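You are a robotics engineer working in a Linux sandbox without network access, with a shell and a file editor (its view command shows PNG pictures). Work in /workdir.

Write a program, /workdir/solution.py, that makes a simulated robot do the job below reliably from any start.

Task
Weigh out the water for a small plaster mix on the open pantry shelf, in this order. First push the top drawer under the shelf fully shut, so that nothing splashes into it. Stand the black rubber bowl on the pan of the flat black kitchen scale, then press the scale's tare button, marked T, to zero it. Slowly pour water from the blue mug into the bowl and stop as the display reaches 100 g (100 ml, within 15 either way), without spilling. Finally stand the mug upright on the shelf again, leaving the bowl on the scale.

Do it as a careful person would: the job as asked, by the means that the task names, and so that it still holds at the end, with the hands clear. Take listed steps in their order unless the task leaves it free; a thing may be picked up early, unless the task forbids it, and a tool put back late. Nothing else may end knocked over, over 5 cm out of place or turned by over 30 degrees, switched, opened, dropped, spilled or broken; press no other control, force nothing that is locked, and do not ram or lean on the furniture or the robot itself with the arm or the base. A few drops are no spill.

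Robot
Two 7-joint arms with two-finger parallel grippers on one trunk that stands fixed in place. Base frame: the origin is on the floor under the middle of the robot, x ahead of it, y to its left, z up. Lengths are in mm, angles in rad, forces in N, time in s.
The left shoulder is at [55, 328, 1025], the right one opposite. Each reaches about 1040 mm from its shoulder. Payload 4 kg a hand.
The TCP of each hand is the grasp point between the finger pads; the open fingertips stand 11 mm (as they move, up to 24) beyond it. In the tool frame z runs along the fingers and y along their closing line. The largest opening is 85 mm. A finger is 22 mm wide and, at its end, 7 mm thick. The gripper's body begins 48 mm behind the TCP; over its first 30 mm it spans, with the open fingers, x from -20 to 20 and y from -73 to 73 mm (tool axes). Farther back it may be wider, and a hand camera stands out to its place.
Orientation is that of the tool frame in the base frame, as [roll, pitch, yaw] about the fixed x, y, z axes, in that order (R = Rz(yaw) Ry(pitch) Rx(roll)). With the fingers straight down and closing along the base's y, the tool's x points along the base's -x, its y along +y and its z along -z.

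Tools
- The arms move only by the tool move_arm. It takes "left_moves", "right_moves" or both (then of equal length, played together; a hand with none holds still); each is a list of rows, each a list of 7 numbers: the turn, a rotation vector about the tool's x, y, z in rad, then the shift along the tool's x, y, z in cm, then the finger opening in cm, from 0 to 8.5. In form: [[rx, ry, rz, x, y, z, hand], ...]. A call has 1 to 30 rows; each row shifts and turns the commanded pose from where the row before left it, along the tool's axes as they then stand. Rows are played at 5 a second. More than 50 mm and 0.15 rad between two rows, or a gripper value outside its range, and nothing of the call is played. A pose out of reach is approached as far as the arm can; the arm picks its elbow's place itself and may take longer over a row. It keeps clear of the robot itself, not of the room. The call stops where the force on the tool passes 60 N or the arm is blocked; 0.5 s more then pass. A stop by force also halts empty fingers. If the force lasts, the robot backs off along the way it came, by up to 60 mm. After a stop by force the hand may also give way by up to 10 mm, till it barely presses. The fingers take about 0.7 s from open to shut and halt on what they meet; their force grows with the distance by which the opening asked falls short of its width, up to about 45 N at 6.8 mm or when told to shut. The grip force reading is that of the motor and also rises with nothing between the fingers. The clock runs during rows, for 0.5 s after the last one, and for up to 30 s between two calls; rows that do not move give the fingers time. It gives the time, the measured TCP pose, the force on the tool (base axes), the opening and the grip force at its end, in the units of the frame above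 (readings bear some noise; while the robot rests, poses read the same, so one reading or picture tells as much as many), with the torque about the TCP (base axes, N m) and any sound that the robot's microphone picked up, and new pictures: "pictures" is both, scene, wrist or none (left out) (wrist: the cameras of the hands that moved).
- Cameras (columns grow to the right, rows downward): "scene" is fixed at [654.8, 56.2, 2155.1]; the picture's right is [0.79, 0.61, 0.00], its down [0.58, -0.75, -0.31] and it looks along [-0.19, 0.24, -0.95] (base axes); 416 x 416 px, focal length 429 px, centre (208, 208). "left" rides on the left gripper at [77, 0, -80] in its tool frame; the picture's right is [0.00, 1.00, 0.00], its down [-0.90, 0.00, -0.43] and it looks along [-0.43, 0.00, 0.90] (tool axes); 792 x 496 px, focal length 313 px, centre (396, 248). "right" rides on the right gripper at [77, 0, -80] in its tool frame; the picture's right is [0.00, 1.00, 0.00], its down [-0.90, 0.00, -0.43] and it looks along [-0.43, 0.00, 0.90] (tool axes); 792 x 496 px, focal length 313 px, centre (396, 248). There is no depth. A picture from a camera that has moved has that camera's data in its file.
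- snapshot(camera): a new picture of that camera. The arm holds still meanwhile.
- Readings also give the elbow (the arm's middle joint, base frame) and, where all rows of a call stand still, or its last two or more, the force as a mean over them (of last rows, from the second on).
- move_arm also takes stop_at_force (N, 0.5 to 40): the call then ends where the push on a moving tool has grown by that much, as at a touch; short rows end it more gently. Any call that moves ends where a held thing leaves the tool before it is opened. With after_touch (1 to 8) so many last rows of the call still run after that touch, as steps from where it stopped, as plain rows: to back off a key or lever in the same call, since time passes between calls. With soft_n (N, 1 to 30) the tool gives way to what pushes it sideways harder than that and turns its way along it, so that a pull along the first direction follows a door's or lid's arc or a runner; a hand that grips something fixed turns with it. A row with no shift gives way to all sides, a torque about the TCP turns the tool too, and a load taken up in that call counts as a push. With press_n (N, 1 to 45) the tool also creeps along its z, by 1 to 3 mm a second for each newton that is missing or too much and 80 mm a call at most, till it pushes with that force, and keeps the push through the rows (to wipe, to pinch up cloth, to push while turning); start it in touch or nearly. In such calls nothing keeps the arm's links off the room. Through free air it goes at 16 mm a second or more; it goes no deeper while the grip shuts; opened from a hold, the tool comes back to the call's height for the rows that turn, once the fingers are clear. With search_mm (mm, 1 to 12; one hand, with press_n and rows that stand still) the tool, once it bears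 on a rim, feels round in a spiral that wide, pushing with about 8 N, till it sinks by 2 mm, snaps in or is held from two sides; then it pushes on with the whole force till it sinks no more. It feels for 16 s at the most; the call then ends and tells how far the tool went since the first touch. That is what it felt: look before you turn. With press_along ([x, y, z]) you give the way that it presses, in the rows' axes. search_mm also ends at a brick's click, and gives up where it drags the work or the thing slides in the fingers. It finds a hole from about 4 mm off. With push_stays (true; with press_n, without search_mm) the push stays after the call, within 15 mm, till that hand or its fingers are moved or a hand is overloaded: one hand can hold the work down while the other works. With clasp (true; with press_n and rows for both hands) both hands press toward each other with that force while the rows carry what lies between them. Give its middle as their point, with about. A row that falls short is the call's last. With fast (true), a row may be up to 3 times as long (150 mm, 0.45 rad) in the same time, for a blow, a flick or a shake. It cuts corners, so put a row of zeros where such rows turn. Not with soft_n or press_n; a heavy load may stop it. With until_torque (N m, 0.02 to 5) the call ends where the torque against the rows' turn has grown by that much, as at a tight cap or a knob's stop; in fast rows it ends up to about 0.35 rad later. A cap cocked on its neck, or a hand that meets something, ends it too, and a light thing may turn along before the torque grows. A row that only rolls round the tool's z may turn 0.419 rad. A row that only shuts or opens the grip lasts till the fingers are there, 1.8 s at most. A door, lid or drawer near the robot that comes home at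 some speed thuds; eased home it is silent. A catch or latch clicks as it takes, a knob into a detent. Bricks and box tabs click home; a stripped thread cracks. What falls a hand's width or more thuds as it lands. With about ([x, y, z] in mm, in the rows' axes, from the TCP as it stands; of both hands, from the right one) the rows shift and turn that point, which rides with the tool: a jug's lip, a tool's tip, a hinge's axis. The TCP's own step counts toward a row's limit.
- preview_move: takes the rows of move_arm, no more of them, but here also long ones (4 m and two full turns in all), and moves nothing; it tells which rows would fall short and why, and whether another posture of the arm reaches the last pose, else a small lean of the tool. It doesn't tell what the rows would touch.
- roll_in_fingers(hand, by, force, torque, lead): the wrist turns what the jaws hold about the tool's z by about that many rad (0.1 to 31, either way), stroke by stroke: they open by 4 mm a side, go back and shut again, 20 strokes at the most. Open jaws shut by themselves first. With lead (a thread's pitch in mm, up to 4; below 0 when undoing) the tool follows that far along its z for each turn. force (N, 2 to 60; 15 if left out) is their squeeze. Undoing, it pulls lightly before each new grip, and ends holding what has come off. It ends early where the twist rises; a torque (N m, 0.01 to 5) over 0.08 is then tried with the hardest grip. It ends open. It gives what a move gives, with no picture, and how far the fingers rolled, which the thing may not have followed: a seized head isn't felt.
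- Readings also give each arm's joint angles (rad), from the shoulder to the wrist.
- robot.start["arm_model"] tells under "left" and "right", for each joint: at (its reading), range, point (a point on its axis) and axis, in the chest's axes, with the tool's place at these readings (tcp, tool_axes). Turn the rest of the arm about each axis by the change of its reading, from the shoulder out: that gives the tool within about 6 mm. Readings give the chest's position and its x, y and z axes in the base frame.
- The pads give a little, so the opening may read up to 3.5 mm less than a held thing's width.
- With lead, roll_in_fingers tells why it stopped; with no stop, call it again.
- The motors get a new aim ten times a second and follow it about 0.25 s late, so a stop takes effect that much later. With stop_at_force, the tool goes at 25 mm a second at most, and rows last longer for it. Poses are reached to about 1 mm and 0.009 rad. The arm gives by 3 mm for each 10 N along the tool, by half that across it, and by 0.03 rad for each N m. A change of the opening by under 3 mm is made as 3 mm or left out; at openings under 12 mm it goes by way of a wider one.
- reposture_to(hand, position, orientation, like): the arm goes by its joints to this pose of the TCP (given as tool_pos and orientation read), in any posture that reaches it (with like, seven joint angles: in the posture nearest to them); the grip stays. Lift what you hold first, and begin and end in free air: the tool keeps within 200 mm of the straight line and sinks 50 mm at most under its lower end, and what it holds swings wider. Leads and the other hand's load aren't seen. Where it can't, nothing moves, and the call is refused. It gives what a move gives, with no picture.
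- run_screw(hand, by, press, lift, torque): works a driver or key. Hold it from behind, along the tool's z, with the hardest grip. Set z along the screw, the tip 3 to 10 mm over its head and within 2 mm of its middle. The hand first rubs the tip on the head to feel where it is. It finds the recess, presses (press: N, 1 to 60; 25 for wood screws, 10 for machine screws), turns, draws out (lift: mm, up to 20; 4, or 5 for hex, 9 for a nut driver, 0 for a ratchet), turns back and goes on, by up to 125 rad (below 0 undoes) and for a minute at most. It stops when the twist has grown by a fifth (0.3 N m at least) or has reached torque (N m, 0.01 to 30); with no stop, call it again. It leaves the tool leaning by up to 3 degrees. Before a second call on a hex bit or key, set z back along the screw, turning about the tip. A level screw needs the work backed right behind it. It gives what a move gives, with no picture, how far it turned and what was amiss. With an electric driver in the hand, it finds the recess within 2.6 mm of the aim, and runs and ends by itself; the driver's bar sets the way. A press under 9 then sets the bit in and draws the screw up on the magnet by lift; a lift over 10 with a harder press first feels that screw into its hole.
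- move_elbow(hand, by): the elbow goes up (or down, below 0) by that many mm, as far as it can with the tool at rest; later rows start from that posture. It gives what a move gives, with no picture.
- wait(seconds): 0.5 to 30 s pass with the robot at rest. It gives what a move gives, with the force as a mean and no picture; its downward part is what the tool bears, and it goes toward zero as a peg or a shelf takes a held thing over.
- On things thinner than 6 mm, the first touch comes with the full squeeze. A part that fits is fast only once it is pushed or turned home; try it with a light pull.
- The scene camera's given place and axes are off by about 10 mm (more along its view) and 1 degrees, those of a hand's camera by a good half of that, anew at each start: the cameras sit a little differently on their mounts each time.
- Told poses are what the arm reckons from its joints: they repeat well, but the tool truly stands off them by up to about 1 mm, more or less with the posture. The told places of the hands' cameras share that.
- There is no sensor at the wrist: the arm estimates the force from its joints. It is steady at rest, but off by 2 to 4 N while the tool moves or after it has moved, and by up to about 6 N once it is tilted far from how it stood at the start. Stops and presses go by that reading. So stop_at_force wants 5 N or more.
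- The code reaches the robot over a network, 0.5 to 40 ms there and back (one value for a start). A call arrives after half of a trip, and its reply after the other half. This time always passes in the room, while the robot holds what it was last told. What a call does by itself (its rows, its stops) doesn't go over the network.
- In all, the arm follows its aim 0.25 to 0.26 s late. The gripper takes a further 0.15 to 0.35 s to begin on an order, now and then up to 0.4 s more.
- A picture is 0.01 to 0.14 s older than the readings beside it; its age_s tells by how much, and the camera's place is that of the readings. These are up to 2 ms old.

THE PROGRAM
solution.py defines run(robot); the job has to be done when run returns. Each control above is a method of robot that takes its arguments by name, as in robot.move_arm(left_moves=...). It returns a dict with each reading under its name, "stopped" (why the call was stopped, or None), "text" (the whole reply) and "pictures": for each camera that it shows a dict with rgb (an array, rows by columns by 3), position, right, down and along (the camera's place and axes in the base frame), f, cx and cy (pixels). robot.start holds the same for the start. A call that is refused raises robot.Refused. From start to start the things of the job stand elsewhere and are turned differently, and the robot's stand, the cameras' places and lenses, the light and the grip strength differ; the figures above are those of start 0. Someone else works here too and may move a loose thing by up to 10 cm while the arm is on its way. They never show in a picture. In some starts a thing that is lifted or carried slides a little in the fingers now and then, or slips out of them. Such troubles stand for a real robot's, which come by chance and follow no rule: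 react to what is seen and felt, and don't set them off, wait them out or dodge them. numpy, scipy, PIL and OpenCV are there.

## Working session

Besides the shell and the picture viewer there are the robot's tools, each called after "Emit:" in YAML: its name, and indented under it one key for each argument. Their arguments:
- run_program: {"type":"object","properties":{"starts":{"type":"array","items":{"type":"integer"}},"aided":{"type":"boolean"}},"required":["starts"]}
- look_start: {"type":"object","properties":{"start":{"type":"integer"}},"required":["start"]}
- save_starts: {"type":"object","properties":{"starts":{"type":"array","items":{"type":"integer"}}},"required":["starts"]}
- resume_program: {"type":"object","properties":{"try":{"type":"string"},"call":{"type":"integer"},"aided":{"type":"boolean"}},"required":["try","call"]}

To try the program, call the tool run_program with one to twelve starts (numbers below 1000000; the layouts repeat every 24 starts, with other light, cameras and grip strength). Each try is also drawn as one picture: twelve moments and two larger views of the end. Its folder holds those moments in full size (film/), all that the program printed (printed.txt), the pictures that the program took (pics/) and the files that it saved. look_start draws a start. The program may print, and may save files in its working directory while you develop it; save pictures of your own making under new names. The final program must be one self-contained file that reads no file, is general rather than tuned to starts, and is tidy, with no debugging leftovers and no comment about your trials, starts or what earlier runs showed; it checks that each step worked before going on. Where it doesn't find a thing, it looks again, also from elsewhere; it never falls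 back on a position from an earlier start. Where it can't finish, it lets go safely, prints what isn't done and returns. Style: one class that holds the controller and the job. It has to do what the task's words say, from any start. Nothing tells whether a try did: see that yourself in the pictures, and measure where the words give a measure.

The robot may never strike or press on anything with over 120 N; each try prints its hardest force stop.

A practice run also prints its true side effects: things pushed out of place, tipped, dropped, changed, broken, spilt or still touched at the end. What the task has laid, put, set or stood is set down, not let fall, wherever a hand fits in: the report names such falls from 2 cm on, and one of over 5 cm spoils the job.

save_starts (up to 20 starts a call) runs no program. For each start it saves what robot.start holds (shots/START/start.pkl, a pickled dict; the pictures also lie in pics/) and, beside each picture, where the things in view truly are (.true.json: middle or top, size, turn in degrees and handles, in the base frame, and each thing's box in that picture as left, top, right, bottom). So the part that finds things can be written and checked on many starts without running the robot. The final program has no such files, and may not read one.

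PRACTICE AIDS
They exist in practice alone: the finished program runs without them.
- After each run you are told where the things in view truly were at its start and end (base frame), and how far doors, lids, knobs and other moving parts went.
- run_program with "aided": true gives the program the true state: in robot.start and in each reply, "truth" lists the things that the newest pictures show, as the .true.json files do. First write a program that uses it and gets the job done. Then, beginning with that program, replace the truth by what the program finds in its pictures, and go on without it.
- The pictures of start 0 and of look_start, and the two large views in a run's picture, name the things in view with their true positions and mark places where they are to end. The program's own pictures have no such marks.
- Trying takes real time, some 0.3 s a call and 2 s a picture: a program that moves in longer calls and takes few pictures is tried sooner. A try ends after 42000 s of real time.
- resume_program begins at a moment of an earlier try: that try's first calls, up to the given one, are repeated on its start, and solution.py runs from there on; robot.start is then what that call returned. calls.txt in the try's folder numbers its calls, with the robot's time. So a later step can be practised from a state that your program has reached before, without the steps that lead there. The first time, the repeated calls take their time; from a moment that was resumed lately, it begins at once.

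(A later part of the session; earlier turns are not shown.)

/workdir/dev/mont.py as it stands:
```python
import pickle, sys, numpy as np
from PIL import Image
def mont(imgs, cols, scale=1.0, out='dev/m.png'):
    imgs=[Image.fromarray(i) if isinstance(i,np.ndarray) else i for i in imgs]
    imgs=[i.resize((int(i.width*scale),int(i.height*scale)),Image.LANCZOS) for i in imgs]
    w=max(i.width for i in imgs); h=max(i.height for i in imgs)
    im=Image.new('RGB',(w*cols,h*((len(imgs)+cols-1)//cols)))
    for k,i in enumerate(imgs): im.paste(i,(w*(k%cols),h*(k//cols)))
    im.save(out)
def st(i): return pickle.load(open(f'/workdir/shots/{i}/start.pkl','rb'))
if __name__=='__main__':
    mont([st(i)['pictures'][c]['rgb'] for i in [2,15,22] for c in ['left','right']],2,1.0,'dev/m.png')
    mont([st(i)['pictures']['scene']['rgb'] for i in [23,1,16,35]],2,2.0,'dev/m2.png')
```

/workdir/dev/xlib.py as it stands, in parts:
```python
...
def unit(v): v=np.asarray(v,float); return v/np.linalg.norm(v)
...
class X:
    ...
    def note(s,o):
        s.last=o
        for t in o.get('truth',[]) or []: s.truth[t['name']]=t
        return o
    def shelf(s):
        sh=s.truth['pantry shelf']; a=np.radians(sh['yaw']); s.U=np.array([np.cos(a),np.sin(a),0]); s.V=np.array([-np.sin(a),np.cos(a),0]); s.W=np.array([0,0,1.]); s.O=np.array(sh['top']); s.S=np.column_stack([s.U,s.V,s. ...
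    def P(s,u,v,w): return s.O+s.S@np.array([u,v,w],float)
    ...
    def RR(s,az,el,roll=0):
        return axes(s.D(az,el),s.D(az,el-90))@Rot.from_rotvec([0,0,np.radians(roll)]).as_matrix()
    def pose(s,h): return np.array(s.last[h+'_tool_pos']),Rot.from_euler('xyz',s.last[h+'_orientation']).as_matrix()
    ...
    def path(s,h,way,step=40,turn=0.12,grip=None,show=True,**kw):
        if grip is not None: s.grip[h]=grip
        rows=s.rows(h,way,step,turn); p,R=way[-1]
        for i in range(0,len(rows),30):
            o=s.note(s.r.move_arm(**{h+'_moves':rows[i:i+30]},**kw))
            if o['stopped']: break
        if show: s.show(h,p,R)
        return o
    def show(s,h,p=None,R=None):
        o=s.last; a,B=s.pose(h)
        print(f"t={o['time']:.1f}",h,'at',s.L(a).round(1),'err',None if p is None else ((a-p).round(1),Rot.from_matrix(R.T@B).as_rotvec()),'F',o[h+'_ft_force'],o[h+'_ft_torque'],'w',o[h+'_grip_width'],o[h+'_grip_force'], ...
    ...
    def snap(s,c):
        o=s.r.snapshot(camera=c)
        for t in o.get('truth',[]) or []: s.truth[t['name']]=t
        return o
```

```bash
cd /workdir; cat $(ls -d runs/* | tail -1)/printed.txt | cut -c1-260
```

```text
   L [1.976, -0.661, 1.105, 1.62, 0.6, 1.81, 2.33] [168.1, 560.2, 1360.0] R [1.826, -0.489, 1.22, 1.623, 0.463, 1.688, 2.552] [117.9, -513.9, 1398.9]
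   L [1.976, -0.661, 1.105, 1.62, 0.6, 1.81, 2.33] [168.1, 560.2, 1360.0] R [1.826, -0.489, 1.22, 1.623, 0.463, 1.688, 2.552] [117.9, -513.9, 1398.9]
   L [1.976, -0.661, 1.105, 1.62, 0.6, 1.81, 2.33] [168.1, 560.2, 1360.0] R [1.826, -0.489, 1.22, 1.623, 0.463, 1.688, 2.552] [117.9, -513.9, 1398.9]
t=5.3 left at [-306.3 -422.3   94.9] err None F [0.0, -0.2, 0.0] [0.03, 0.0, 0.02] w 85.1 0.1 q [1.976, -0.661, 1.105, 1.62, 0.6, 1.81, 2.33] stop None
   L [1.976, -0.661, 1.105, 1.62, 0.6, 1.81, 2.33] [168.1, 560.2, 1360.0] R [1.826, -0.489, 1.22, 1.623, 0.463, 1.688, 2.552] [117.9, -513.9, 1398.9]
t=6.0 left at [-306.3 -422.3   94.9] err None F [0.1, -0.2, 0.1] [0.04, 0.02, 0.01] w 85.1 0.1 q [1.976, -0.661, 1.105, 1.62, 0.6, 1.81, 2.33] stop None
   L [1.976, -0.661, 1.105, 1.62, 0.6, 1.81, 2.33] [168.1, 560.2, 1360.0] R [1.826, -0.489, 1.22, 1.623, 0.463, 1.688, 2.552] [117.9, -513.9, 1398.9]
t=6.7 left at [-306.3 -422.3   94.9] err None F [0.1, -0.2, 0.0] [0.02, 0.02, 0.02] w 85.1 0.0 q [1.976, -0.661, 1.105, 1.62, 0.6, 1.81, 2.33] stop None
   L [1.976, -0.661, 1.105, 1.62, 0.6, 1.81, 2.33] [168.1, 560.2, 1360.0] R [1.826, -0.489, 1.22, 1.623, 0.463, 1.688, 2.552] [117.9, -513.9, 1398.9]
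t=7.4 left at [-306.3 -422.   105.1] err (array([0.3, 0. , 0.2]), array([0., 0., 0.])) F [1.4, -0.5, 0.3] [0.11, 0.15, -0.2] w 85.1 0.1 q [1.979, -0.651, 1.101, 1.587, 0.595, 1.836, 2.34] stop None
   L [1.979, -0.651, 1.101, 1.587, 0.595, 1.836, 2.34] [168.0, 557.0, 1363.0] R [1.826, -0.489, 1.22, 1.623, 0.463, 1.688, 2.552] [117.9, -513.9, 1398.9]
t=8.1 left at [-306.2 -422.5  114.8] err (array([-0.5, -0.1, -0.3]), array([0., 0., 0.])) F [0.3, 0.1, -1.5] [-0.06, 0.06, -0.27] w 85.1 0.0 q [1.981, -0.641, 1.096, 1.557, 0.588, 1.859, 2.349] stop None
   L [1.981, -0.641, 1.096, 1.557, 0.588, 1.859, 2.349] [167.0, 553.0, 1365.0] R [1.826, -0.489, 1.22, 1.623, 0.463, 1.688, 2.552] [117.9, -513.9, 1398.9]
t=8.8 left at [-306.4 -422.8  125.2] err (array([-0.3,  0.2,  0.4]), array([-0.   ,  0.   ,  0.001])) F [-0.8, -0.9, -2.5] [0.12, -0.19, -0.23] w 85.1 0.0 q [1.986, -0.63, 1.094, 1.522, 0.583, 1.885, 2.36] stop None
   L [1.986, -0.63, 1.094, 1.522, 0.583, 1.885, 2.36] [165.9, 549.1, 1367.9] R [1.826, -0.489, 1.22, 1.623, 0.463, 1.688, 2.552] [117.9, -513.9, 1398.9]
t=9.5 left at [-306.3 -422.6  134.7] err (array([ 0.2, -0.1, -0.5]), array([ 0.   , -0.   , -0.001])) F [-1.3, -0.3, -0.3] [0.03, -0.23, -0.26] w 85.1 0.1 q [1.972, -0.6, 1.11, 1.489, 0.562, 1.894, 2.396] stop None
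   L [1.972, -0.6, 1.11, 1.489, 0.562, 1.894, 2.396] [158.9, 541.1, 1374.9] R [1.826, -0.489, 1.22, 1.623, 0.463, 1.688, 2.552] [117.9, -513.9, 1398.9]
t=10.2 left at [-306.3 -422.4  144.6] err (array([ 0.2,  0. , -0.1]), array([0., 0., 0.])) F [-0.8, 0.2, -1.2] [-0.08, -0.14, -0.2] w 85.1 0.0 q [1.979, -0.59, 1.11, 1.454, 0.56, 1.92, 2.405] stop None
   L [1.979, -0.59, 1.11, 1.454, 0.56, 1.92, 2.405] [158.9, 537.0, 1376.9] R [1.826, -0.489, 1.22, 1.623, 0.463, 1.688, 2.552] [117.9, -513.9, 1398.9]
t=11.0 left at [-306.  -422.4  154.9] err (array([ 0. , -0.3,  0.3]), array([0., 0., 0.])) F [-0.1, -1.4, -0.8] [0.2, -0.03, -0.16] w 85.1 0.0 q [1.988, -0.579, 1.112, 1.419, 0.557, 1.946, 2.416] stop None
   L [1.988, -0.579, 1.112, 1.419, 0.557, 1.946, 2.416] [160.1, 533.0, 1380.2] R [1.826, -0.489, 1.22, 1.623, 0.463, 1.688, 2.552] [117.9, -513.9, 1398.9]
t=11.7 left at [-306.3 -422.4  164.7] err (array([ 0. ,  0.3, -0.2]), array([-0.   ,  0.002, -0.   ])) F [-1.5, -1.2, -1.9] [0.11, -0.34, -0.28] w 85.1 0.1 q [1.977, -0.55, 1.134, 1.382, 0.536, 1.958, 2.454] stop None
   L [1.977, -0.55, 1.134, 1.382, 0.536, 1.958, 2.454] [153.0, 524.1, 1387.1] R [1.826, -0.489, 1.22, 1.623, 0.463, 1.688, 2.552] [117.9, -513.9, 1398.9]
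t=12.4 left at [-305.8 -422.   175.3] err (array([ 0.4, -0.5,  0.6]), array([ 0.   , -0.002,  0.   ])) F [-0.8, -0.9, -0.9] [0.2, -0.2, -0.2] w 85.1 0.2 q [1.993, -0.538, 1.141, 1.34, 0.534, 1.986, 2.464] stop None
   L [1.993, -0.538, 1.141, 1.34, 0.534, 1.986, 2.464] [155.0, 519.1, 1389.0] R [1.826, -0.489, 1.22, 1.623, 0.463, 1.688, 2.552] [117.9, -513.9, 1398.9]
t=13.1 left at [-306.6 -421.9  185.4] err (array([0.1, 0.8, 0.1]), array([0., 0., 0.])) F [-1.2, -0.2, -1.9] [0.16, -0.21, -0.24] w 85.1 0.1 q [2.002, -0.529, 1.147, 1.302, 0.534, 2.014, 2.477] stop None
   L [2.002, -0.529, 1.147, 1.302, 0.534, 2.014, 2.477] [154.8, 515.0, 1391.1] R [1.826, -0.489, 1.22, 1.623, 0.463, 1.688, 2.552] [117.9, -513.9, 1398.9]
t=13.8 left at [-306.2 -422.7  195.1] err (array([-0.8, -0.4, -0.3]), array([0., 0., 0.])) F [-1.5, -1.7, -0.9] [0.28, -0.25, -0.22] w 85.1 0.0 q [2.016, -0.52, 1.154, 1.265, 0.534, 2.042, 2.487] stop None
   L [2.016, -0.52, 1.154, 1.265, 0.534, 2.042, 2.487] [155.9, 510.0, 1393.0] R [1.826, -0.489, 1.22, 1.623, 0.463, 1.688, 2.552] [117.9, -513.9, 1398.9]
t=14.5 left at [-305.8 -422.2  205. ] err (array([ 0.5, -0.4, -0.1]), array([-0.   ,  0.002, -0.   ])) F [-0.5, -0.5, -0.5] [-0.08, -0.08, -0.18] w 85.1 0.1 q [2.012, -0.482, 1.199, 1.222, 0.506, 2.053, 2.538] stop None
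   L [2.012, -0.482, 1.199, 1.222, 0.506, 2.053, 2.538] [149.0, 496.9, 1401.1] R [1.826, -0.489, 1.22, 1.623, 0.463, 1.688, 2.552] [117.9, -513.9, 1398.9]
t=15.2 left at [-306.  -421.9  214.5] err (array([ 0.3,  0.2, -0.5]), array([0., 0., 0.])) F [-0.7, -1.0, -0.1] [0.16, -0.13, -0.08] w 85.1 0.0 q [1.986, -0.422, 1.269, 1.18, 0.457, 2.049, 2.62] stop None
   L [1.986, -0.422, 1.269, 1.18, 0.457, 2.049, 2.62] [135.9, 479.1, 1410.9] R [1.826, -0.489, 1.22, 1.623, 0.463, 1.688, 2.552] [117.9, -513.9, 1398.9]
t=15.9 left at [-306.2 -422.   224.3] err (array([-0.1,  0.2, -0.2]), array([ 0.   , -0.002,  0.   ])) F [-0.9, -0.7, -0.5] [0.17, -0.06, -0.09] w 85.1 0.0 q [1.963, -0.356, 1.361, 1.138, 0.393, 2.049, 2.716] stop None
   L [1.963, -0.356, 1.361, 1.138, 0.393, 2.049, 2.716] [123.0, 456.0, 1420.9] R [1.826, -0.489, 1.22, 1.623, 0.463, 1.688, 2.552] [117.9, -513.9, 1398.9]
t=16.8 left at [-306.6 -422.3  234.5] err (array([-0.3,  0.4,  0.2]), array([0., 0., 0.])) F [-0.3, -0.9, 0.2] [0.17, -0.01, -0.19] w 85.1 0.0 q [1.953, -0.271, 1.508, 1.091, 0.305, 2.049, 2.838] stop None
   L [1.953, -0.271, 1.508, 1.091, 0.305, 2.049, 2.838] [110.2, 424.0, 1431.9] R [1.826, -0.489, 1.22, 1.623, 0.463, 1.688, 2.552] [117.9, -513.9, 1398.9]
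t=17.7 left at [-306.3 -422.8  244.8] err (array([-0.5, -0.3,  0.3]), array([ 0.001, -0.   , -0.002])) F [0.6, -1.7, -0.4] [0.2, 0.16, -0.18] w 85.1 0.1 q [2.073, -0.134, 1.916, 1.042, 0.141, 2.049, 3.051] stop None
   L [2.073, -0.134, 1.916, 1.042, 0.141, 2.049, 3.051] [96.0, 366.9, 1443.0] R [1.826, -0.489, 1.22, 1.623, 0.463, 1.688, 2.552] [117.9, -513.9, 1398.9]
time: 17.7
left_tool_pos: [373.2, 335.3, 1278.8]
left_orientation: [-3.14, 0.0, -3.14]
left_ft_force: [0.6, -1.7, -0.4]
left_ft_torque: [0.2, 0.16, -0.18]
left_grip_width: 85.1
left_grip_force: 0.1
left_joint angles: [2.073, -0.134, 1.916, 1.042, 0.141, 2.049, 3.051]
left_elbow: [96.0, 366.9, 1443.0]
right_tool_pos: [373.6, -335.8, 1128.7]
right_orientation: [-3.138, 0.0, -3.141]
right_ft_force: [-0.4, 0.3, 0.5]
right_ft_torque: [-0.06, -0.01, -0.11]
right_grip_width: 85.1
right_grip_force: 0.0
right_joint angles: [1.826, -0.489, 1.22, 1.623, 0.463, 1.688, 2.552]
right_elbow: [117.9, -513.9, 1398.9]
left joints allow a turn about the tool's z of: [0.0, -6.109]
chest position: [0.1, 0.2, 1024.8]
chest axes: [[1.0, 0.0, 0.0], [0.0, 1.0, 0.0], [0.0, 0.0, 1.0]]
t=19.2 left at [-305.6 -422.4  245. ] err (array([ 0.4, -0.7,  0.2]), array([-0.003, -0.001, -0.003])) F [-1.2, -2.6, -1.0] [0.39, -0.2, -0.08] w 85.1 0.1 q [2.145, -0.12, 2.018, 1.038, 0.124, 2.049, 2.571] stop None
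   L [2.145, -0.12, 2.018, 1.038, 0.124, 2.049, 2.571] [95.9, 359.9, 1443.0] R [1.826, -0.489, 1.22, 1.623, 0.463, 1.688, 2.552] [117.9, -513.9, 1398.9]
t=20.7 left at [-306.2 -422.3  244.6] err (array([ 0.1,  0.6, -0.4]), array([-0.004,  0.001,  0.008])) F [0.2, -1.0, -0.6] [0.15, 0.04, -0.1] w 85.1 0.1 q [2.211, -0.11, 2.117, 1.037, 0.108, 2.051, 2.101] stop None
   L [2.211, -0.11, 2.117, 1.037, 0.108, 2.051, 2.101] [96.1, 354.1, 1443.8] R [1.826, -0.489, 1.22, 1.623, 0.463, 1.688, 2.552] [117.9, -513.9, 1398.9]
t=22.2 left at [-306.1 -422.4  244.8] err (array([-0.1, -0.1,  0.2]), array([ 0.003,  0.001, -0.006])) F [-0.5, -1.7, -0.8] [0.19, -0.16, -0.07] w 85.1 0.0 q [2.218, -0.105, 2.133, 1.037, 0.103, 2.047, 1.602] stop None
   L [2.218, -0.105, 2.133, 1.037, 0.103, 2.047, 1.602] [94.9, 351.9, 1444.0] R [1.826, -0.489, 1.22, 1.623, 0.463, 1.688, 2.552] [117.9, -513.9, 1398.9]
t=23.7 left at [-306.1 -422.4  244.8] err (array([0., 0., 0.]), array([-0.003, -0.   ,  0.002])) F [-1.3, -0.5, -0.6] [0.13, -0.26, -0.1] w 85.1 0.1 q [2.29, -0.101, 2.224, 1.033, 0.093, 2.051, 1.119] stop None
   L [2.29, -0.101, 2.224, 1.033, 0.093, 2.051, 1.119] [96.2, 348.0, 1443.9] R [1.826, -0.489, 1.22, 1.623, 0.463, 1.688, 2.552] [117.9, -513.9, 1398.9]
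t=25.2 left at [-306.5 -422.   244.6] err (array([ 0.4,  0.4, -0.2]), array([0.003, 0.   , 0.003])) F [-0.9, -1.0, 0.2] [0.08, -0.2, -0.15] w 85.1 0.0 q [2.286, -0.096, 2.227, 1.037, 0.089, 2.046, 0.627] stop None
   L [2.286, -0.096, 2.227, 1.037, 0.089, 2.046, 0.627] [95.2, 346.1, 1443.9] R [1.826, -0.489, 1.22, 1.623, 0.463, 1.688, 2.552] [117.9, -513.9, 1398.9]
t=26.8 left at [-306.2 -422.6  245. ] err (array([-0.6, -0.3,  0.4]), array([-0.002, -0.   , -0.006])) F [-0.3, 0.0, -0.6] [-0.04, -0.08, -0.15] w 85.1 0.2 q [2.361, -0.091, 2.321, 1.031, 0.077, 2.051, 0.134] stop None
   L [2.361, -0.091, 2.321, 1.031, 0.077, 2.051, 0.134] [95.0, 342.0, 1444.0] R [1.826, -0.489, 1.22, 1.623, 0.463, 1.688, 2.552] [117.9, -513.9, 1398.9]
time: 26.8
left_tool_pos: [373.4, 335.2, 1279.0]
left_orientation: [-3.14, 0.003, -0.138]
left_ft_force: [-0.3, 0.0, -0.6]
left_ft_torque: [-0.04, -0.08, -0.15]
left_grip_width: 85.1
left_grip_force: 0.2
left_joint angles: [2.361, -0.091, 2.321, 1.031, 0.077, 2.051, 0.134]
left_elbow: [95.0, 342.0, 1444.0]
right_tool_pos: [373.6, -335.8, 1128.7]
right_orientation: [-3.14, 0.0, -3.141]
right_ft_force: [0.3, 0.3, 0.3]
right_ft_torque: [-0.07, 0.07, -0.1]
right_grip_width: 85.1
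right_grip_force: 0.1
right_joint angles: [1.826, -0.489, 1.22, 1.623, 0.463, 1.688, 2.552]
right_elbow: [117.9, -513.9, 1398.9]
left joints allow a turn about the tool's z of: [2.967, -3.142]
chest position: [0.1, 0.2, 1024.8]
chest axes: [[1.0, 0.0, 0.0], [0.0, 1.0, 0.0], [0.0, 0.0, 1.0]]
```

```bash
cd /workdir; cat >> dev/xlib.py <<'E'
    def fk(s,h,q):
        m=s.r.start['arm_model'][h]; q=np.atleast_2d(q); n=len(q)
        R=np.tile(np.eye(3),(n,1,1)); t=np.tile(np.array(s.r.start['chest position'],float),(n,1)); pts=[];axs=[]
        for j in range(7):
            a=unit(m['axis'][j]); c=np.array(m['point'][j])
            pts.append(R@c+t); axs.append(R@a)
            Rj=Rot.from_rotvec((q[:,j]-m['at'][j])[:,None]*a).as_matrix()
            t=t+np.einsum('nij,nj->ni',R,c-Rj@c); R=R@Rj
        p=R@np.array(m['tcp'])+t; T=R@np.array(m['tool_axes']).T
        pts=np.stack(pts,1); axs=np.stack(axs,1)
        J=np.concatenate([np.cross(axs,p[:,None]-pts)/300,axs],2).transpose(0,2,1)
        return p,T,J,pts
    def ik(s,h,p,R,q,it=40):
        lim=np.array(s.r.start['arm_model'][h]['range']); q=np.atleast_2d(q).astype(float).copy()
        for k in range(it):
            a,T,J,_=s.fk(h,q)
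            e=np.concatenate([(p-a)/300,Rot.from_matrix(R@T.transpose(0,2,1)).as_rotvec()],1)
            dq=np.einsum('nji,nj->ni',J,np.linalg.solve(J@J.transpose(0,2,1)+1e-3*np.eye(6),e[...,None])[...,0])
            dq*=np.minimum(1,0.4/(np.abs(dq).max(1,keepdims=True)+1e-9))
            q=np.clip(q+dq,lim[:,0],lim[:,1])
        return q,np.linalg.norm(e,axis=1)
    def best(s,h,p,R,near=None):
        rng=np.random.default_rng(0); sg=1 if h=='left' else -1
        q=rng.uniform([-1.2,0.1,-1.5,0.8,-2,-1.8,-2.5],[1.2,1.2,1.5,2.3,2,1.8,2.5],(200,7))
        q,e=s.ik(h,p,R,q); lim=np.array(s.r.start['arm_model'][h]['range'])
        mg=np.minimum(q-lim[:,0],lim[:,1]-q); _,_,J,pts=s.fk(h,q)
        c=(0.1/(mg+0.05)).sum(1)+100*e+0.1/(np.abs(q[:,5])+.05)+0.1/(np.abs(q[:,1])+.05)+(q[:,1]<0)*2-pts[:,3,2]/300+np.maximum(0,280-sg*pts[:,3,1])/100
        if near is not None: c+=0.3*np.abs(q-near).sum(1)
        i=np.argmin(c); return q[i],e[i]
    def jump(s,h,p,R,q=None):
        if q is None: q,e=s.best(h,p,R,np.array(s.last[h+'_joint angles']) if s.last[h+'_joint angles'][1]>0 else None)
        print('jump to',q)
        try: s.note(s.r.reposture_to(hand=h,position=[float(a) for a in p],orientation=[float(a) for a in Rot.from_matrix(R).as_euler('xyz')],like=[float(a) for a in q]))
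        except s.r.Refused as ex: print('REFUSED',ex)
        s.show(h,p,R)
E
cat > dev/e3.py <<'E'
def run(robot):
    x=X(robot); x.shelf()
    for h,sg in (('left',1),('right',-1)):
        def go(p,R,**kw):
            q0=np.array(x.last[h+'_joint angles']); p0,R0=x.pose(h); rv=Rot.from_matrix(R0.T@R).as_rotvec()
            for t in np.linspace(0,1,20)[1:]: q0=x.ik(h,p0+t*(p-p0),R0@Rot.from_rotvec(rv*t).as_matrix(),q0,4)[0][0]
            print('pred',q0); x.go(h,p,R,**kw)
        x.jump(h,x.P(-sg*300,-400,200),x.RR(0,70)); print(x.last['text'][-300:])
        x.snap(h)
        go(x.P(-sg*200,-350,250),x.RR(0,10),pictures='both')
        go(x.P(-sg*200,-300,350),x.RR(-sg*20,-20),pictures='wrist')
        go(x.P(-sg*300,-250,250),x.RR(-sg*10,35),pictures='wrist')
        go(x.P(-sg*300,-200,160),x.RR(0,60),pictures='both')
        go(x.P(-sg*100,-200,110),x.RR(0,55),pictures='wrist')
        go(x.P(-sg*200,-380,200),x.RR(0,45))
        go(x.P(-sg*200,-380,0),x.RR(0,45),pictures='both')
        go(x.P(-sg*300,-380,200),x.RR(0,60))
    x.go('right',x.P(60,-290,130),x.RR(-30,40),pictures='both')
    x.go('right',x.P(-20,-240,70),x.RR(-30,45),pictures='both')
E
cat dev/xlib.py dev/e3.py > solution.py
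```

```text
(no output)
```

Emit:
run_program:
  starts: [2]
  aided: true

```text
start 2: the program ran to its end; ended at 56 s after 22 calls; force stops 0; side effects: none; picture: runs/005_start2/film.png
truly, at the start (base frame, mm): top pantry drawer middle [718.0, 15.0, 805.0], slid to 100.0 (shut 0.0, open 430.0); rubber bowl middle [601.0, -8.0, 1064.0], turned -163.0 degrees; kitchen scale pan top [728.0, 166.0, 1052.0], turned -90.0 degrees; kitchen scale tare button middle [624.0, 111.0, 1053.0], slid to -0.0 (shut 0.0, open 2.0); mug middle [635.0, 371.0, 1081.0], turned 23.0 degrees; pantry shelf top [796.0, 29.0, 1034.0], turned -90.0 degrees; kitchen scale middle [710.0, 166.0, 1043.0], turned -90.0 degrees
truly, at the end (base frame, mm): top pantry drawer middle [718.0, 15.0, 805.0], slid to 100.0 (shut 0.0, open 430.0); rubber bowl middle [601.0, -8.0, 1064.0], turned -163.0 degrees; kitchen scale pan top [728.0, 166.0, 1052.0], turned -90.0 degrees; kitchen scale tare button middle [624.0, 111.0, 1053.0], slid to -0.0 (shut 0.0, open 2.0); mug middle [635.0, 371.0, 1081.0], turned 23.0 degrees; pantry shelf top [796.0, 29.0, 1034.0], turned -90.0 degrees; kitchen scale middle [710.0, 166.0, 1043.0], turned -90.0 degrees; hinge plate middle [700.0, -12.0, 769.0], turned 146.0 degrees; hinge plate middle [701.0, 138.0, 769.0], turned -173.0 degrees; hinge plate middle [693.0, -111.0, 769.0], turned 40.0 degrees; hinge plate middle [766.0, 132.0, 769.0], turned 114.0 degrees; hinge plate middle [793.0, 77.0, 769.0], turned -122.0 degrees; hinge plate middle [765.0, -79.0, 769.0], turned -93.0 degrees; hinge plate middle [775.0, 212.0, 769.0], turned -41.0 degrees; hinge plate middle [746.0, -173.0, 769.0], turned 49.0 degrees
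truly, parts that move: top pantry drawer slides from 0 (shut) to 430 (open) mm: 100 at the start, 100 to 100 on the way, 100 at the end; kitchen scale tare button slides from 0 (shut) to 2 (open) mm: -0 at the start, -0 to -0 on the way, -0 at the end
,  0.1]), array([-0.006, -0.   , -0.003])) F [-2.7, 0.8, 0.6] [0.12, 0.3, -0.4] w 85.1 0.0 q [-1.422, 0.321, -2.641, 2.142, 1.634, 1.255, -1.81] stop None
pred [-1.603 -0.125 -2.471  2.019  1.986  1.437 -2.221]
t=41.0 right at [ 199.1 -300.2  350. ] err (array([-0.2,  0.9,  0. ]), array([0.003, 0.002, 0.001])) F [-0.8, 2.0, 0.2] [0.31, 0.35, -0.45] w 85.1 0.0 q [-1.616, -0.124, -2.487, 2.021, 1.99, 1.44, -2.222] stop None
pred [-1.51   0.229 -2.16   1.619  0.963  1.035 -1.015]
t=43.4 right at [ 299.7 -250.1  250.1] err (array([-0.1,  0.3,  0.1]), array([0.   , 0.003, 0.001])) F [-0.4, 0.6, 1.8] [-0.09, 0.38, -0.23] w 85.1 0.1 q [-1.508, 0.229, -2.161, 1.621, 0.969, 1.035, -1.023] stop None
pred [-0.683  0.423 -1.342  1.299  0.701  1.285 -0.588]
t=45.0 right at [ 298.9 -199.9  159.3] err (array([ 0.1,  1.1, -0.7]), array([ 0.004, -0.004,  0.   ])) F [0.3, 0.4, 0.7] [0.08, 0.25, -0.14] w 85.1 0.1 q [-0.675, 0.422, -1.33, 1.295, 0.691, 1.285, -0.583] stop None
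pred [-0.012  0.502 -1.081  1.323  0.975  1.259 -1.101]
t=46.8 right at [ 101.9 -199.7  109.4] err (array([ 0.3, -1.9, -0.6]), array([-0.003, -0.006,  0.002])) F [0.2, -0.3, 0.9] [0.12, 0.21, -0.12] w 85.1 0.0 q [-0.017, 0.506, -1.086, 1.319, 0.976, 1.265, -1.1] stop None
pred [-0.376 -0.395 -0.701  1.738  0.021  0.967 -0.389]
t=49.1 right at [ 200.3 -381.2  199.5] err (array([-1.2, -0.3, -0.5]), array([ 0.009,  0.013, -0.002])) F [0.0, -1.2, 1.3] [0.22, 0.2, 0.1] w 85.1 0.1 q [-0.382, -0.412, -0.688, 1.754, -0.009, 0.948, -0.36] stop None
pred [-0.734 -0.388 -1.161  2.293  0.037  0.3   -0.562]
t=50.7 right at [ 200.7 -381.3    0. ] err (array([-1.3, -0.7,  0. ]), array([-0.006, -0.002, -0.001])) F [-2.0, 1.7, 2.5] [-0.2, 0.13, -0.27] w 85.1 0.0 q [-0.733, -0.391, -1.164, 2.29, 0.056, 0.309, -0.583] stop None
pred [-0.311 -0.252 -0.382  1.576 -0.053  1.276 -0.083]
t=52.4 right at [ 300.5 -379.   199.2] err (array([ 1. , -0.5, -0.8]), array([ 0.002, -0.002,  0.003])) F [1.6, 0.7, 0.3] [-0.09, 0.42, -0.18] w 85.1 0.2 q [-0.339, -0.251, -0.398, 1.576, -0.065, 1.278, -0.073] stop None
t=54.3 right at [  60.4 -290.   130.1] err (array([ 0. , -0.4,  0.1]), array([-0.002, -0.007, -0.002])) F [0.4, 0.3, -1.4] [0.13, 0.05, -0.17] w 85.1 0.1 q [-0.14, 0.021, -0.785, 1.817, 0.239, 0.457, -0.283] stop None
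t=56.4 right at [ -20.3 -239.3   71.2] err (array([0.7, 0.3, 1.2]), array([0.004, 0.006, 0.001])) F [1.0, 0.8, -0.2] [-0.01, 0.17, -0.29] w 85.1 0.1 q [0.298, 0.321, -0.56, 1.635, 0.696, 0.541, -0.723] stop None
```

```bash
cd /workdir; d=$(ls -d runs/* | tail -1); cat $d/printed.txt | cut -c1-260; ls $d/pics/*.png
```

```text
jump to [-1.946  0.271 -2.294  1.449  0.314  1.534 -0.29 ]
t=10.5 left at [-300.  -400.3  200.5] err (array([-0.3,  0. ,  0.5]), array([ 0.002, -0.002,  0.   ])) F [-0.4, -0.1, 0.3] [0.07, -0.02, -0.06] w 85.1 0.1 q [-1.85, 0.295, -2.257, 1.445, 0.358, 1.553, -0.337] stop None
, -0.8, 0.2]
right_ft_torque: [0.19, 0.12, -0.08]
right_grip_width: 85.1
right_grip_force: 0.0
right_joint angles: [1.826, -0.489, 1.22, 1.623, 0.463, 1.688, 2.552]
right_elbow: [117.9, -513.9, 1398.9]
chest position: [0.1, 0.2, 1024.8]
chest axes: [[1.0, 0.0, 0.0], [0.0, 1.0, 0.0], [0.0, 0.0, 1.0]]
pred [-2.33   0.437 -3.054  2.227  1.572  0.753 -1.706]
t=13.0 left at [-199.4 -350.4  249.5] err (array([-0.4, -0.6, -0.5]), array([ 0.   ,  0.002, -0.001])) F [0.4, 1.1, -2.4] [0.1, -0.28, -0.29] w 85.1 0.0 q [-2.283, 0.435, -3.065, 2.227, 1.581, 0.782, -1.714] stop None
pred [-2.242  0.018 -3.04   2.15   2.097  1.425 -2.246]
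t=14.8 left at [-201.4 -299.3  350.7] err (array([0.7, 1.4, 0.7]), array([-0.001, -0.   , -0.001])) F [-0.9, 0.4, -0.6] [0.09, -0.07, 0.01] w 85.1 0.0 q [-2.037, 0.017, -2.833, 2.147, 2.103, 1.422, -2.246] stop None
pred [-1.867  0.255 -2.302  1.655  0.83   0.903 -0.813]
t=17.1 left at [-298.5 -249.6  249.1] err (array([ 0.4, -1.5, -0.9]), array([-0.005,  0.002,  0.001])) F [1.2, -1.2, -1.0] [0.24, 0.06, 0.12] w 85.1 0.1 q [-1.653, 0.319, -2.211, 1.656, 0.963, 0.99, -0.911] stop None
pred [-0.87   0.474 -1.468  1.313  0.728  1.291 -0.504]
t=18.7 left at [-301.2 -199.8  160.2] err (array([0.2, 1.2, 0.2]), array([ 0.006, -0.002,  0.   ])) F [-1.2, -1.2, -2.4] [0.24, -0.41, 0.03] w 85.1 0.0 q [-0.862, 0.459, -1.433, 1.307, 0.702, 1.283, -0.483] stop None
pred [-0.24   0.452 -1.177  1.424  0.928  1.183 -1.025]
t=20.4 left at [ -99.6 -200.   111.2] err (array([ 0. , -0.4,  1.2]), array([ 0.004,  0.   , -0.003])) F [0.8, 0.0, -0.5] [-0.08, 0.1, 0.02] w 85.1 0.1 q [-0.236, 0.456, -1.182, 1.417, 0.935, 1.196, -1.031] stop None
pred [-1.448  0.449 -2.549  1.799  0.952  1.363 -1.134]
t=22.9 left at [-201.7 -380.2  199.9] err (array([-0.2,  1.7, -0.1]), array([-0.01 ,  0.002, -0.004])) F [0.6, 0.6, -1.9] [0.04, -0.17, -0.08] w 85.1 0.0 q [-1.353, 0.487, -2.525, 1.805, 0.998, 1.415, -1.178] stop None
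pred [-1.343  0.332 -2.2    2.378  1.316  0.83  -1.71 ]
t=24.5 left at [-201.2 -380.2   -0.5] err (array([-0.2,  1.2, -0.5]), array([0.003, 0.001, 0.001])) F [1.9, -1.1, -0.1] [0.16, 0.21, 0.08] w 85.1 0.0 q [-1.326, 0.337, -2.19, 2.379, 1.319, 0.841, -1.717] stop None
pred [-1.347  0.606 -2.377  1.582  0.861  1.648 -0.834]
t=26.3 left at [-298.9 -380.   199.4] err (array([ 0. , -1.1, -0.6]), array([-0.001, -0.004,  0.002])) F [-0.2, -1.4, -0.1] [0.17, -0.03, 0.07] w 85.1 0.0 q [-1.351, 0.602, -2.372, 1.58, 0.853, 1.644, -0.827] stop None
jump to [-1.116  0.492 -2.199  1.434  0.72   1.765 -0.878]
t=36.8 right at [ 300.2 -399.7  199.9] err (array([ 0.3, -0.2, -0.1]), array([ 0.004, -0.   ,  0.   ])) F [0.5, -0.3, 0.9] [0.12, 0.3, -0.15] w 85.1 0.0 q [-1.143, 0.48, -2.194, 1.433, 0.7, 1.747, -0.855] stop None
5, -0.3, 0.9]
right_ft_torque: [0.12, 0.3, -0.15]
right_grip_width: 85.1
right_grip_force: 0.0
right_joint angles: [-1.143, 0.48, -2.194, 1.433, 0.7, 1.747, -0.855]
right_elbow: [125.0, -509.0, 1399.9]
chest position: [0.1, 0.2, 1024.8]
chest axes: [[1.0, 0.0, 0.0], [0.0, 1.0, 0.0], [0.0, 0.0, 1.0]]
pred [-1.448  0.323 -2.657  2.144  1.634  1.24  -1.812]
t=39.2 right at [ 200.1 -350.   250.1] err (array([ 0. , -0.1,  0.1]), array([-0.006, -0.   , -0.003])) F [-2.7, 0.8, 0.6] [0.12, 0.3, -0.4] w 85.1 0.0 q [-1.422, 0.321, -2.641, 2.142, 1.634, 1.255, -1.81] stop None
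pred [-1.603 -0.125 -2.471  2.019  1.986  1.437 -2.221]
t=41.0 right at [ 199.1 -300.2  350. ] err (array([-0.2,  0.9,  0. ]), array([0.003, 0.002, 0.001])) F [-0.8, 2.0, 0.2] [0.31, 0.35, -0.45] w 85.1 0.0 q [-1.616, -0.124, -2.487, 2.021, 1.99, 1.44, -2.222] stop None
pred [-1.51   0.229 -2.16   1.619  0.963  1.035 -1.015]
t=43.4 right at [ 299.7 -250.1  250.1] err (array([-0.1,  0.3,  0.1]), array([0.   , 0.003, 0.001])) F [-0.4, 0.6, 1.8] [-0.09, 0.38, -0.23] w 85.1 0.1 q [-1.508, 0.229, -2.161, 1.621, 0.969, 1.035, -1.023] stop None
pred [-0.683  0.423 -1.342  1.299  0.701  1.285 -0.588]
t=45.0 right at [ 298.9 -199.9  159.3] err (array([ 0.1,  1.1, -0.7]), array([ 0.004, -0.004,  0.   ])) F [0.3, 0.4, 0.7] [0.08, 0.25, -0.14] w 85.1 0.1 q [-0.675, 0.422, -1.33, 1.295, 0.691, 1.285, -0.583] stop None
pred [-0.012  0.502 -1.081  1.323  0.975  1.259 -1.101]
t=46.8 right at [ 101.9 -199.7  109.4] err (array([ 0.3, -1.9, -0.6]), array([-0.003, -0.006,  0.002])) F [0.2, -0.3, 0.9] [0.12, 0.21, -0.12] w 85.1 0.0 q [-0.017, 0.506, -1.086, 1.319, 0.976, 1.265, -1.1] stop None
pred [-0.376 -0.395 -0.701  1.738  0.021  0.967 -0.389]
t=49.1 right at [ 200.3 -381.2  199.5] err (array([-1.2, -0.3, -0.5]), array([ 0.009,  0.013, -0.002])) F [0.0, -1.2, 1.3] [0.22, 0.2, 0.1] w 85.1 0.1 q [-0.382, -0.412, -0.688, 1.754, -0.009, 0.948, -0.36] stop None
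pred [-0.734 -0.388 -1.161  2.293  0.037  0.3   -0.562]
t=50.7 right at [ 200.7 -381.3    0. ] err (array([-1.3, -0.7,  0. ]), array([-0.006, -0.002, -0.001])) F [-2.0, 1.7, 2.5] [-0.2, 0.13, -0.27] w 85.1 0.0 q [-0.733, -0.391, -1.164, 2.29, 0.056, 0.309, -0.583] stop None
pred [-0.311 -0.252 -0.382  1.576 -0.053  1.276 -0.083]
t=52.4 right at [ 300.5 -379.   199.2] err (array([ 1. , -0.5, -0.8]), array([ 0.002, -0.002,  0.003])) F [1.6, 0.7, 0.3] [-0.09, 0.42, -0.18] w 85.1 0.2 q [-0.339, -0.251, -0.398, 1.576, -0.065, 1.278, -0.073] stop None
t=54.3 right at [  60.4 -290.   130.1] err (array([ 0. , -0.4,  0.1]), array([-0.002, -0.007, -0.002])) F [0.4, 0.3, -1.4] [0.13, 0.05, -0.17] w 85.1 0.1 q [-0.14, 0.021, -0.785, 1.817, 0.239, 0.457, -0.283] stop None
t=56.4 right at [ -20.3 -239.3   71.2] err (array([0.7, 0.3, 1.2]), array([0.004, 0.006, 0.001])) F [1.0, 0.8, -0.2] [-0.01, 0.17, -0.29] w 85.1 0.1 q [0.298, 0.321, -0.56, 1.635, 0.696, 0.541, -0.723] stop None
runs/005_start2/pics/000_left.png
runs/005_start2/pics/000_right.png
runs/005_start2/pics/000_scene.png
runs/005_start2/pics/003_left.png
runs/005_start2/pics/004_left.png
runs/005_start2/pics/004_scene.png
runs/005_start2/pics/005_left.png
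runs/005_start2/pics/006_left.png
runs/005_start2/pics/007_left.png
runs/005_start2/pics/007_scene.png
runs/005_start2/pics/008_left.png
runs/005_start2/pics/010_left.png
runs/005_start2/pics/010_scene.png
runs/005_start2/pics/014_right.png
runs/005_start2/pics/015_right.png
runs/005_start2/pics/015_scene.png
runs/005_start2/pics/016_right.png
runs/005_start2/pics/017_right.png
runs/005_start2/pics/018_right.png
runs/005_start2/pics/018_scene.png
runs/005_start2/pics/019_right.png
runs/005_start2/pics/021_right.png
runs/005_start2/pics/021_scene.png
runs/005_start2/pics/023_right.png
runs/005_start2/pics/023_scene.png
runs/005_start2/pics/024_right.png
runs/005_start2/pics/024_scene.png
```

```bash
cd /workdir; cat > dev/pm.py <<'E'
import sys,glob; sys.path.insert(0,'/workdir/dev')
from mont import mont
from PIL import Image, ImageDraw
run=sys.argv[1]; d=sorted(glob.glob(f'/workdir/runs/{run}*'))[-1] if run!='last' else sorted(glob.glob('/workdir/runs/*'))[-1]
cols=int(sys.argv[2]); sc=float(sys.argv[3]); ims=[]
for a in sys.argv[4:]:
    for f in sorted(glob.glob(f'{d}/{a}.png' if '/' in a else f'{d}/pics/{a}*.png')):
        im=Image.open(f).convert('RGB'); ImageDraw.Draw(im).text((4,4),f.split('/')[-1],fill=(255,255,0)); ims.append(im)
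mont(ims,cols,sc,'/workdir/dev/m.png'); print(len(ims))
E
python3 dev/pm.py 005 2 1 004_left 005_left 006_left 007_left 008_left 010_left; cp dev/m.png dev/m2.png;  python3 dev/pm.py 005 2 1 016_right 018_right 019_right 021_right 023_right 024_right
```

```text
6
6
```

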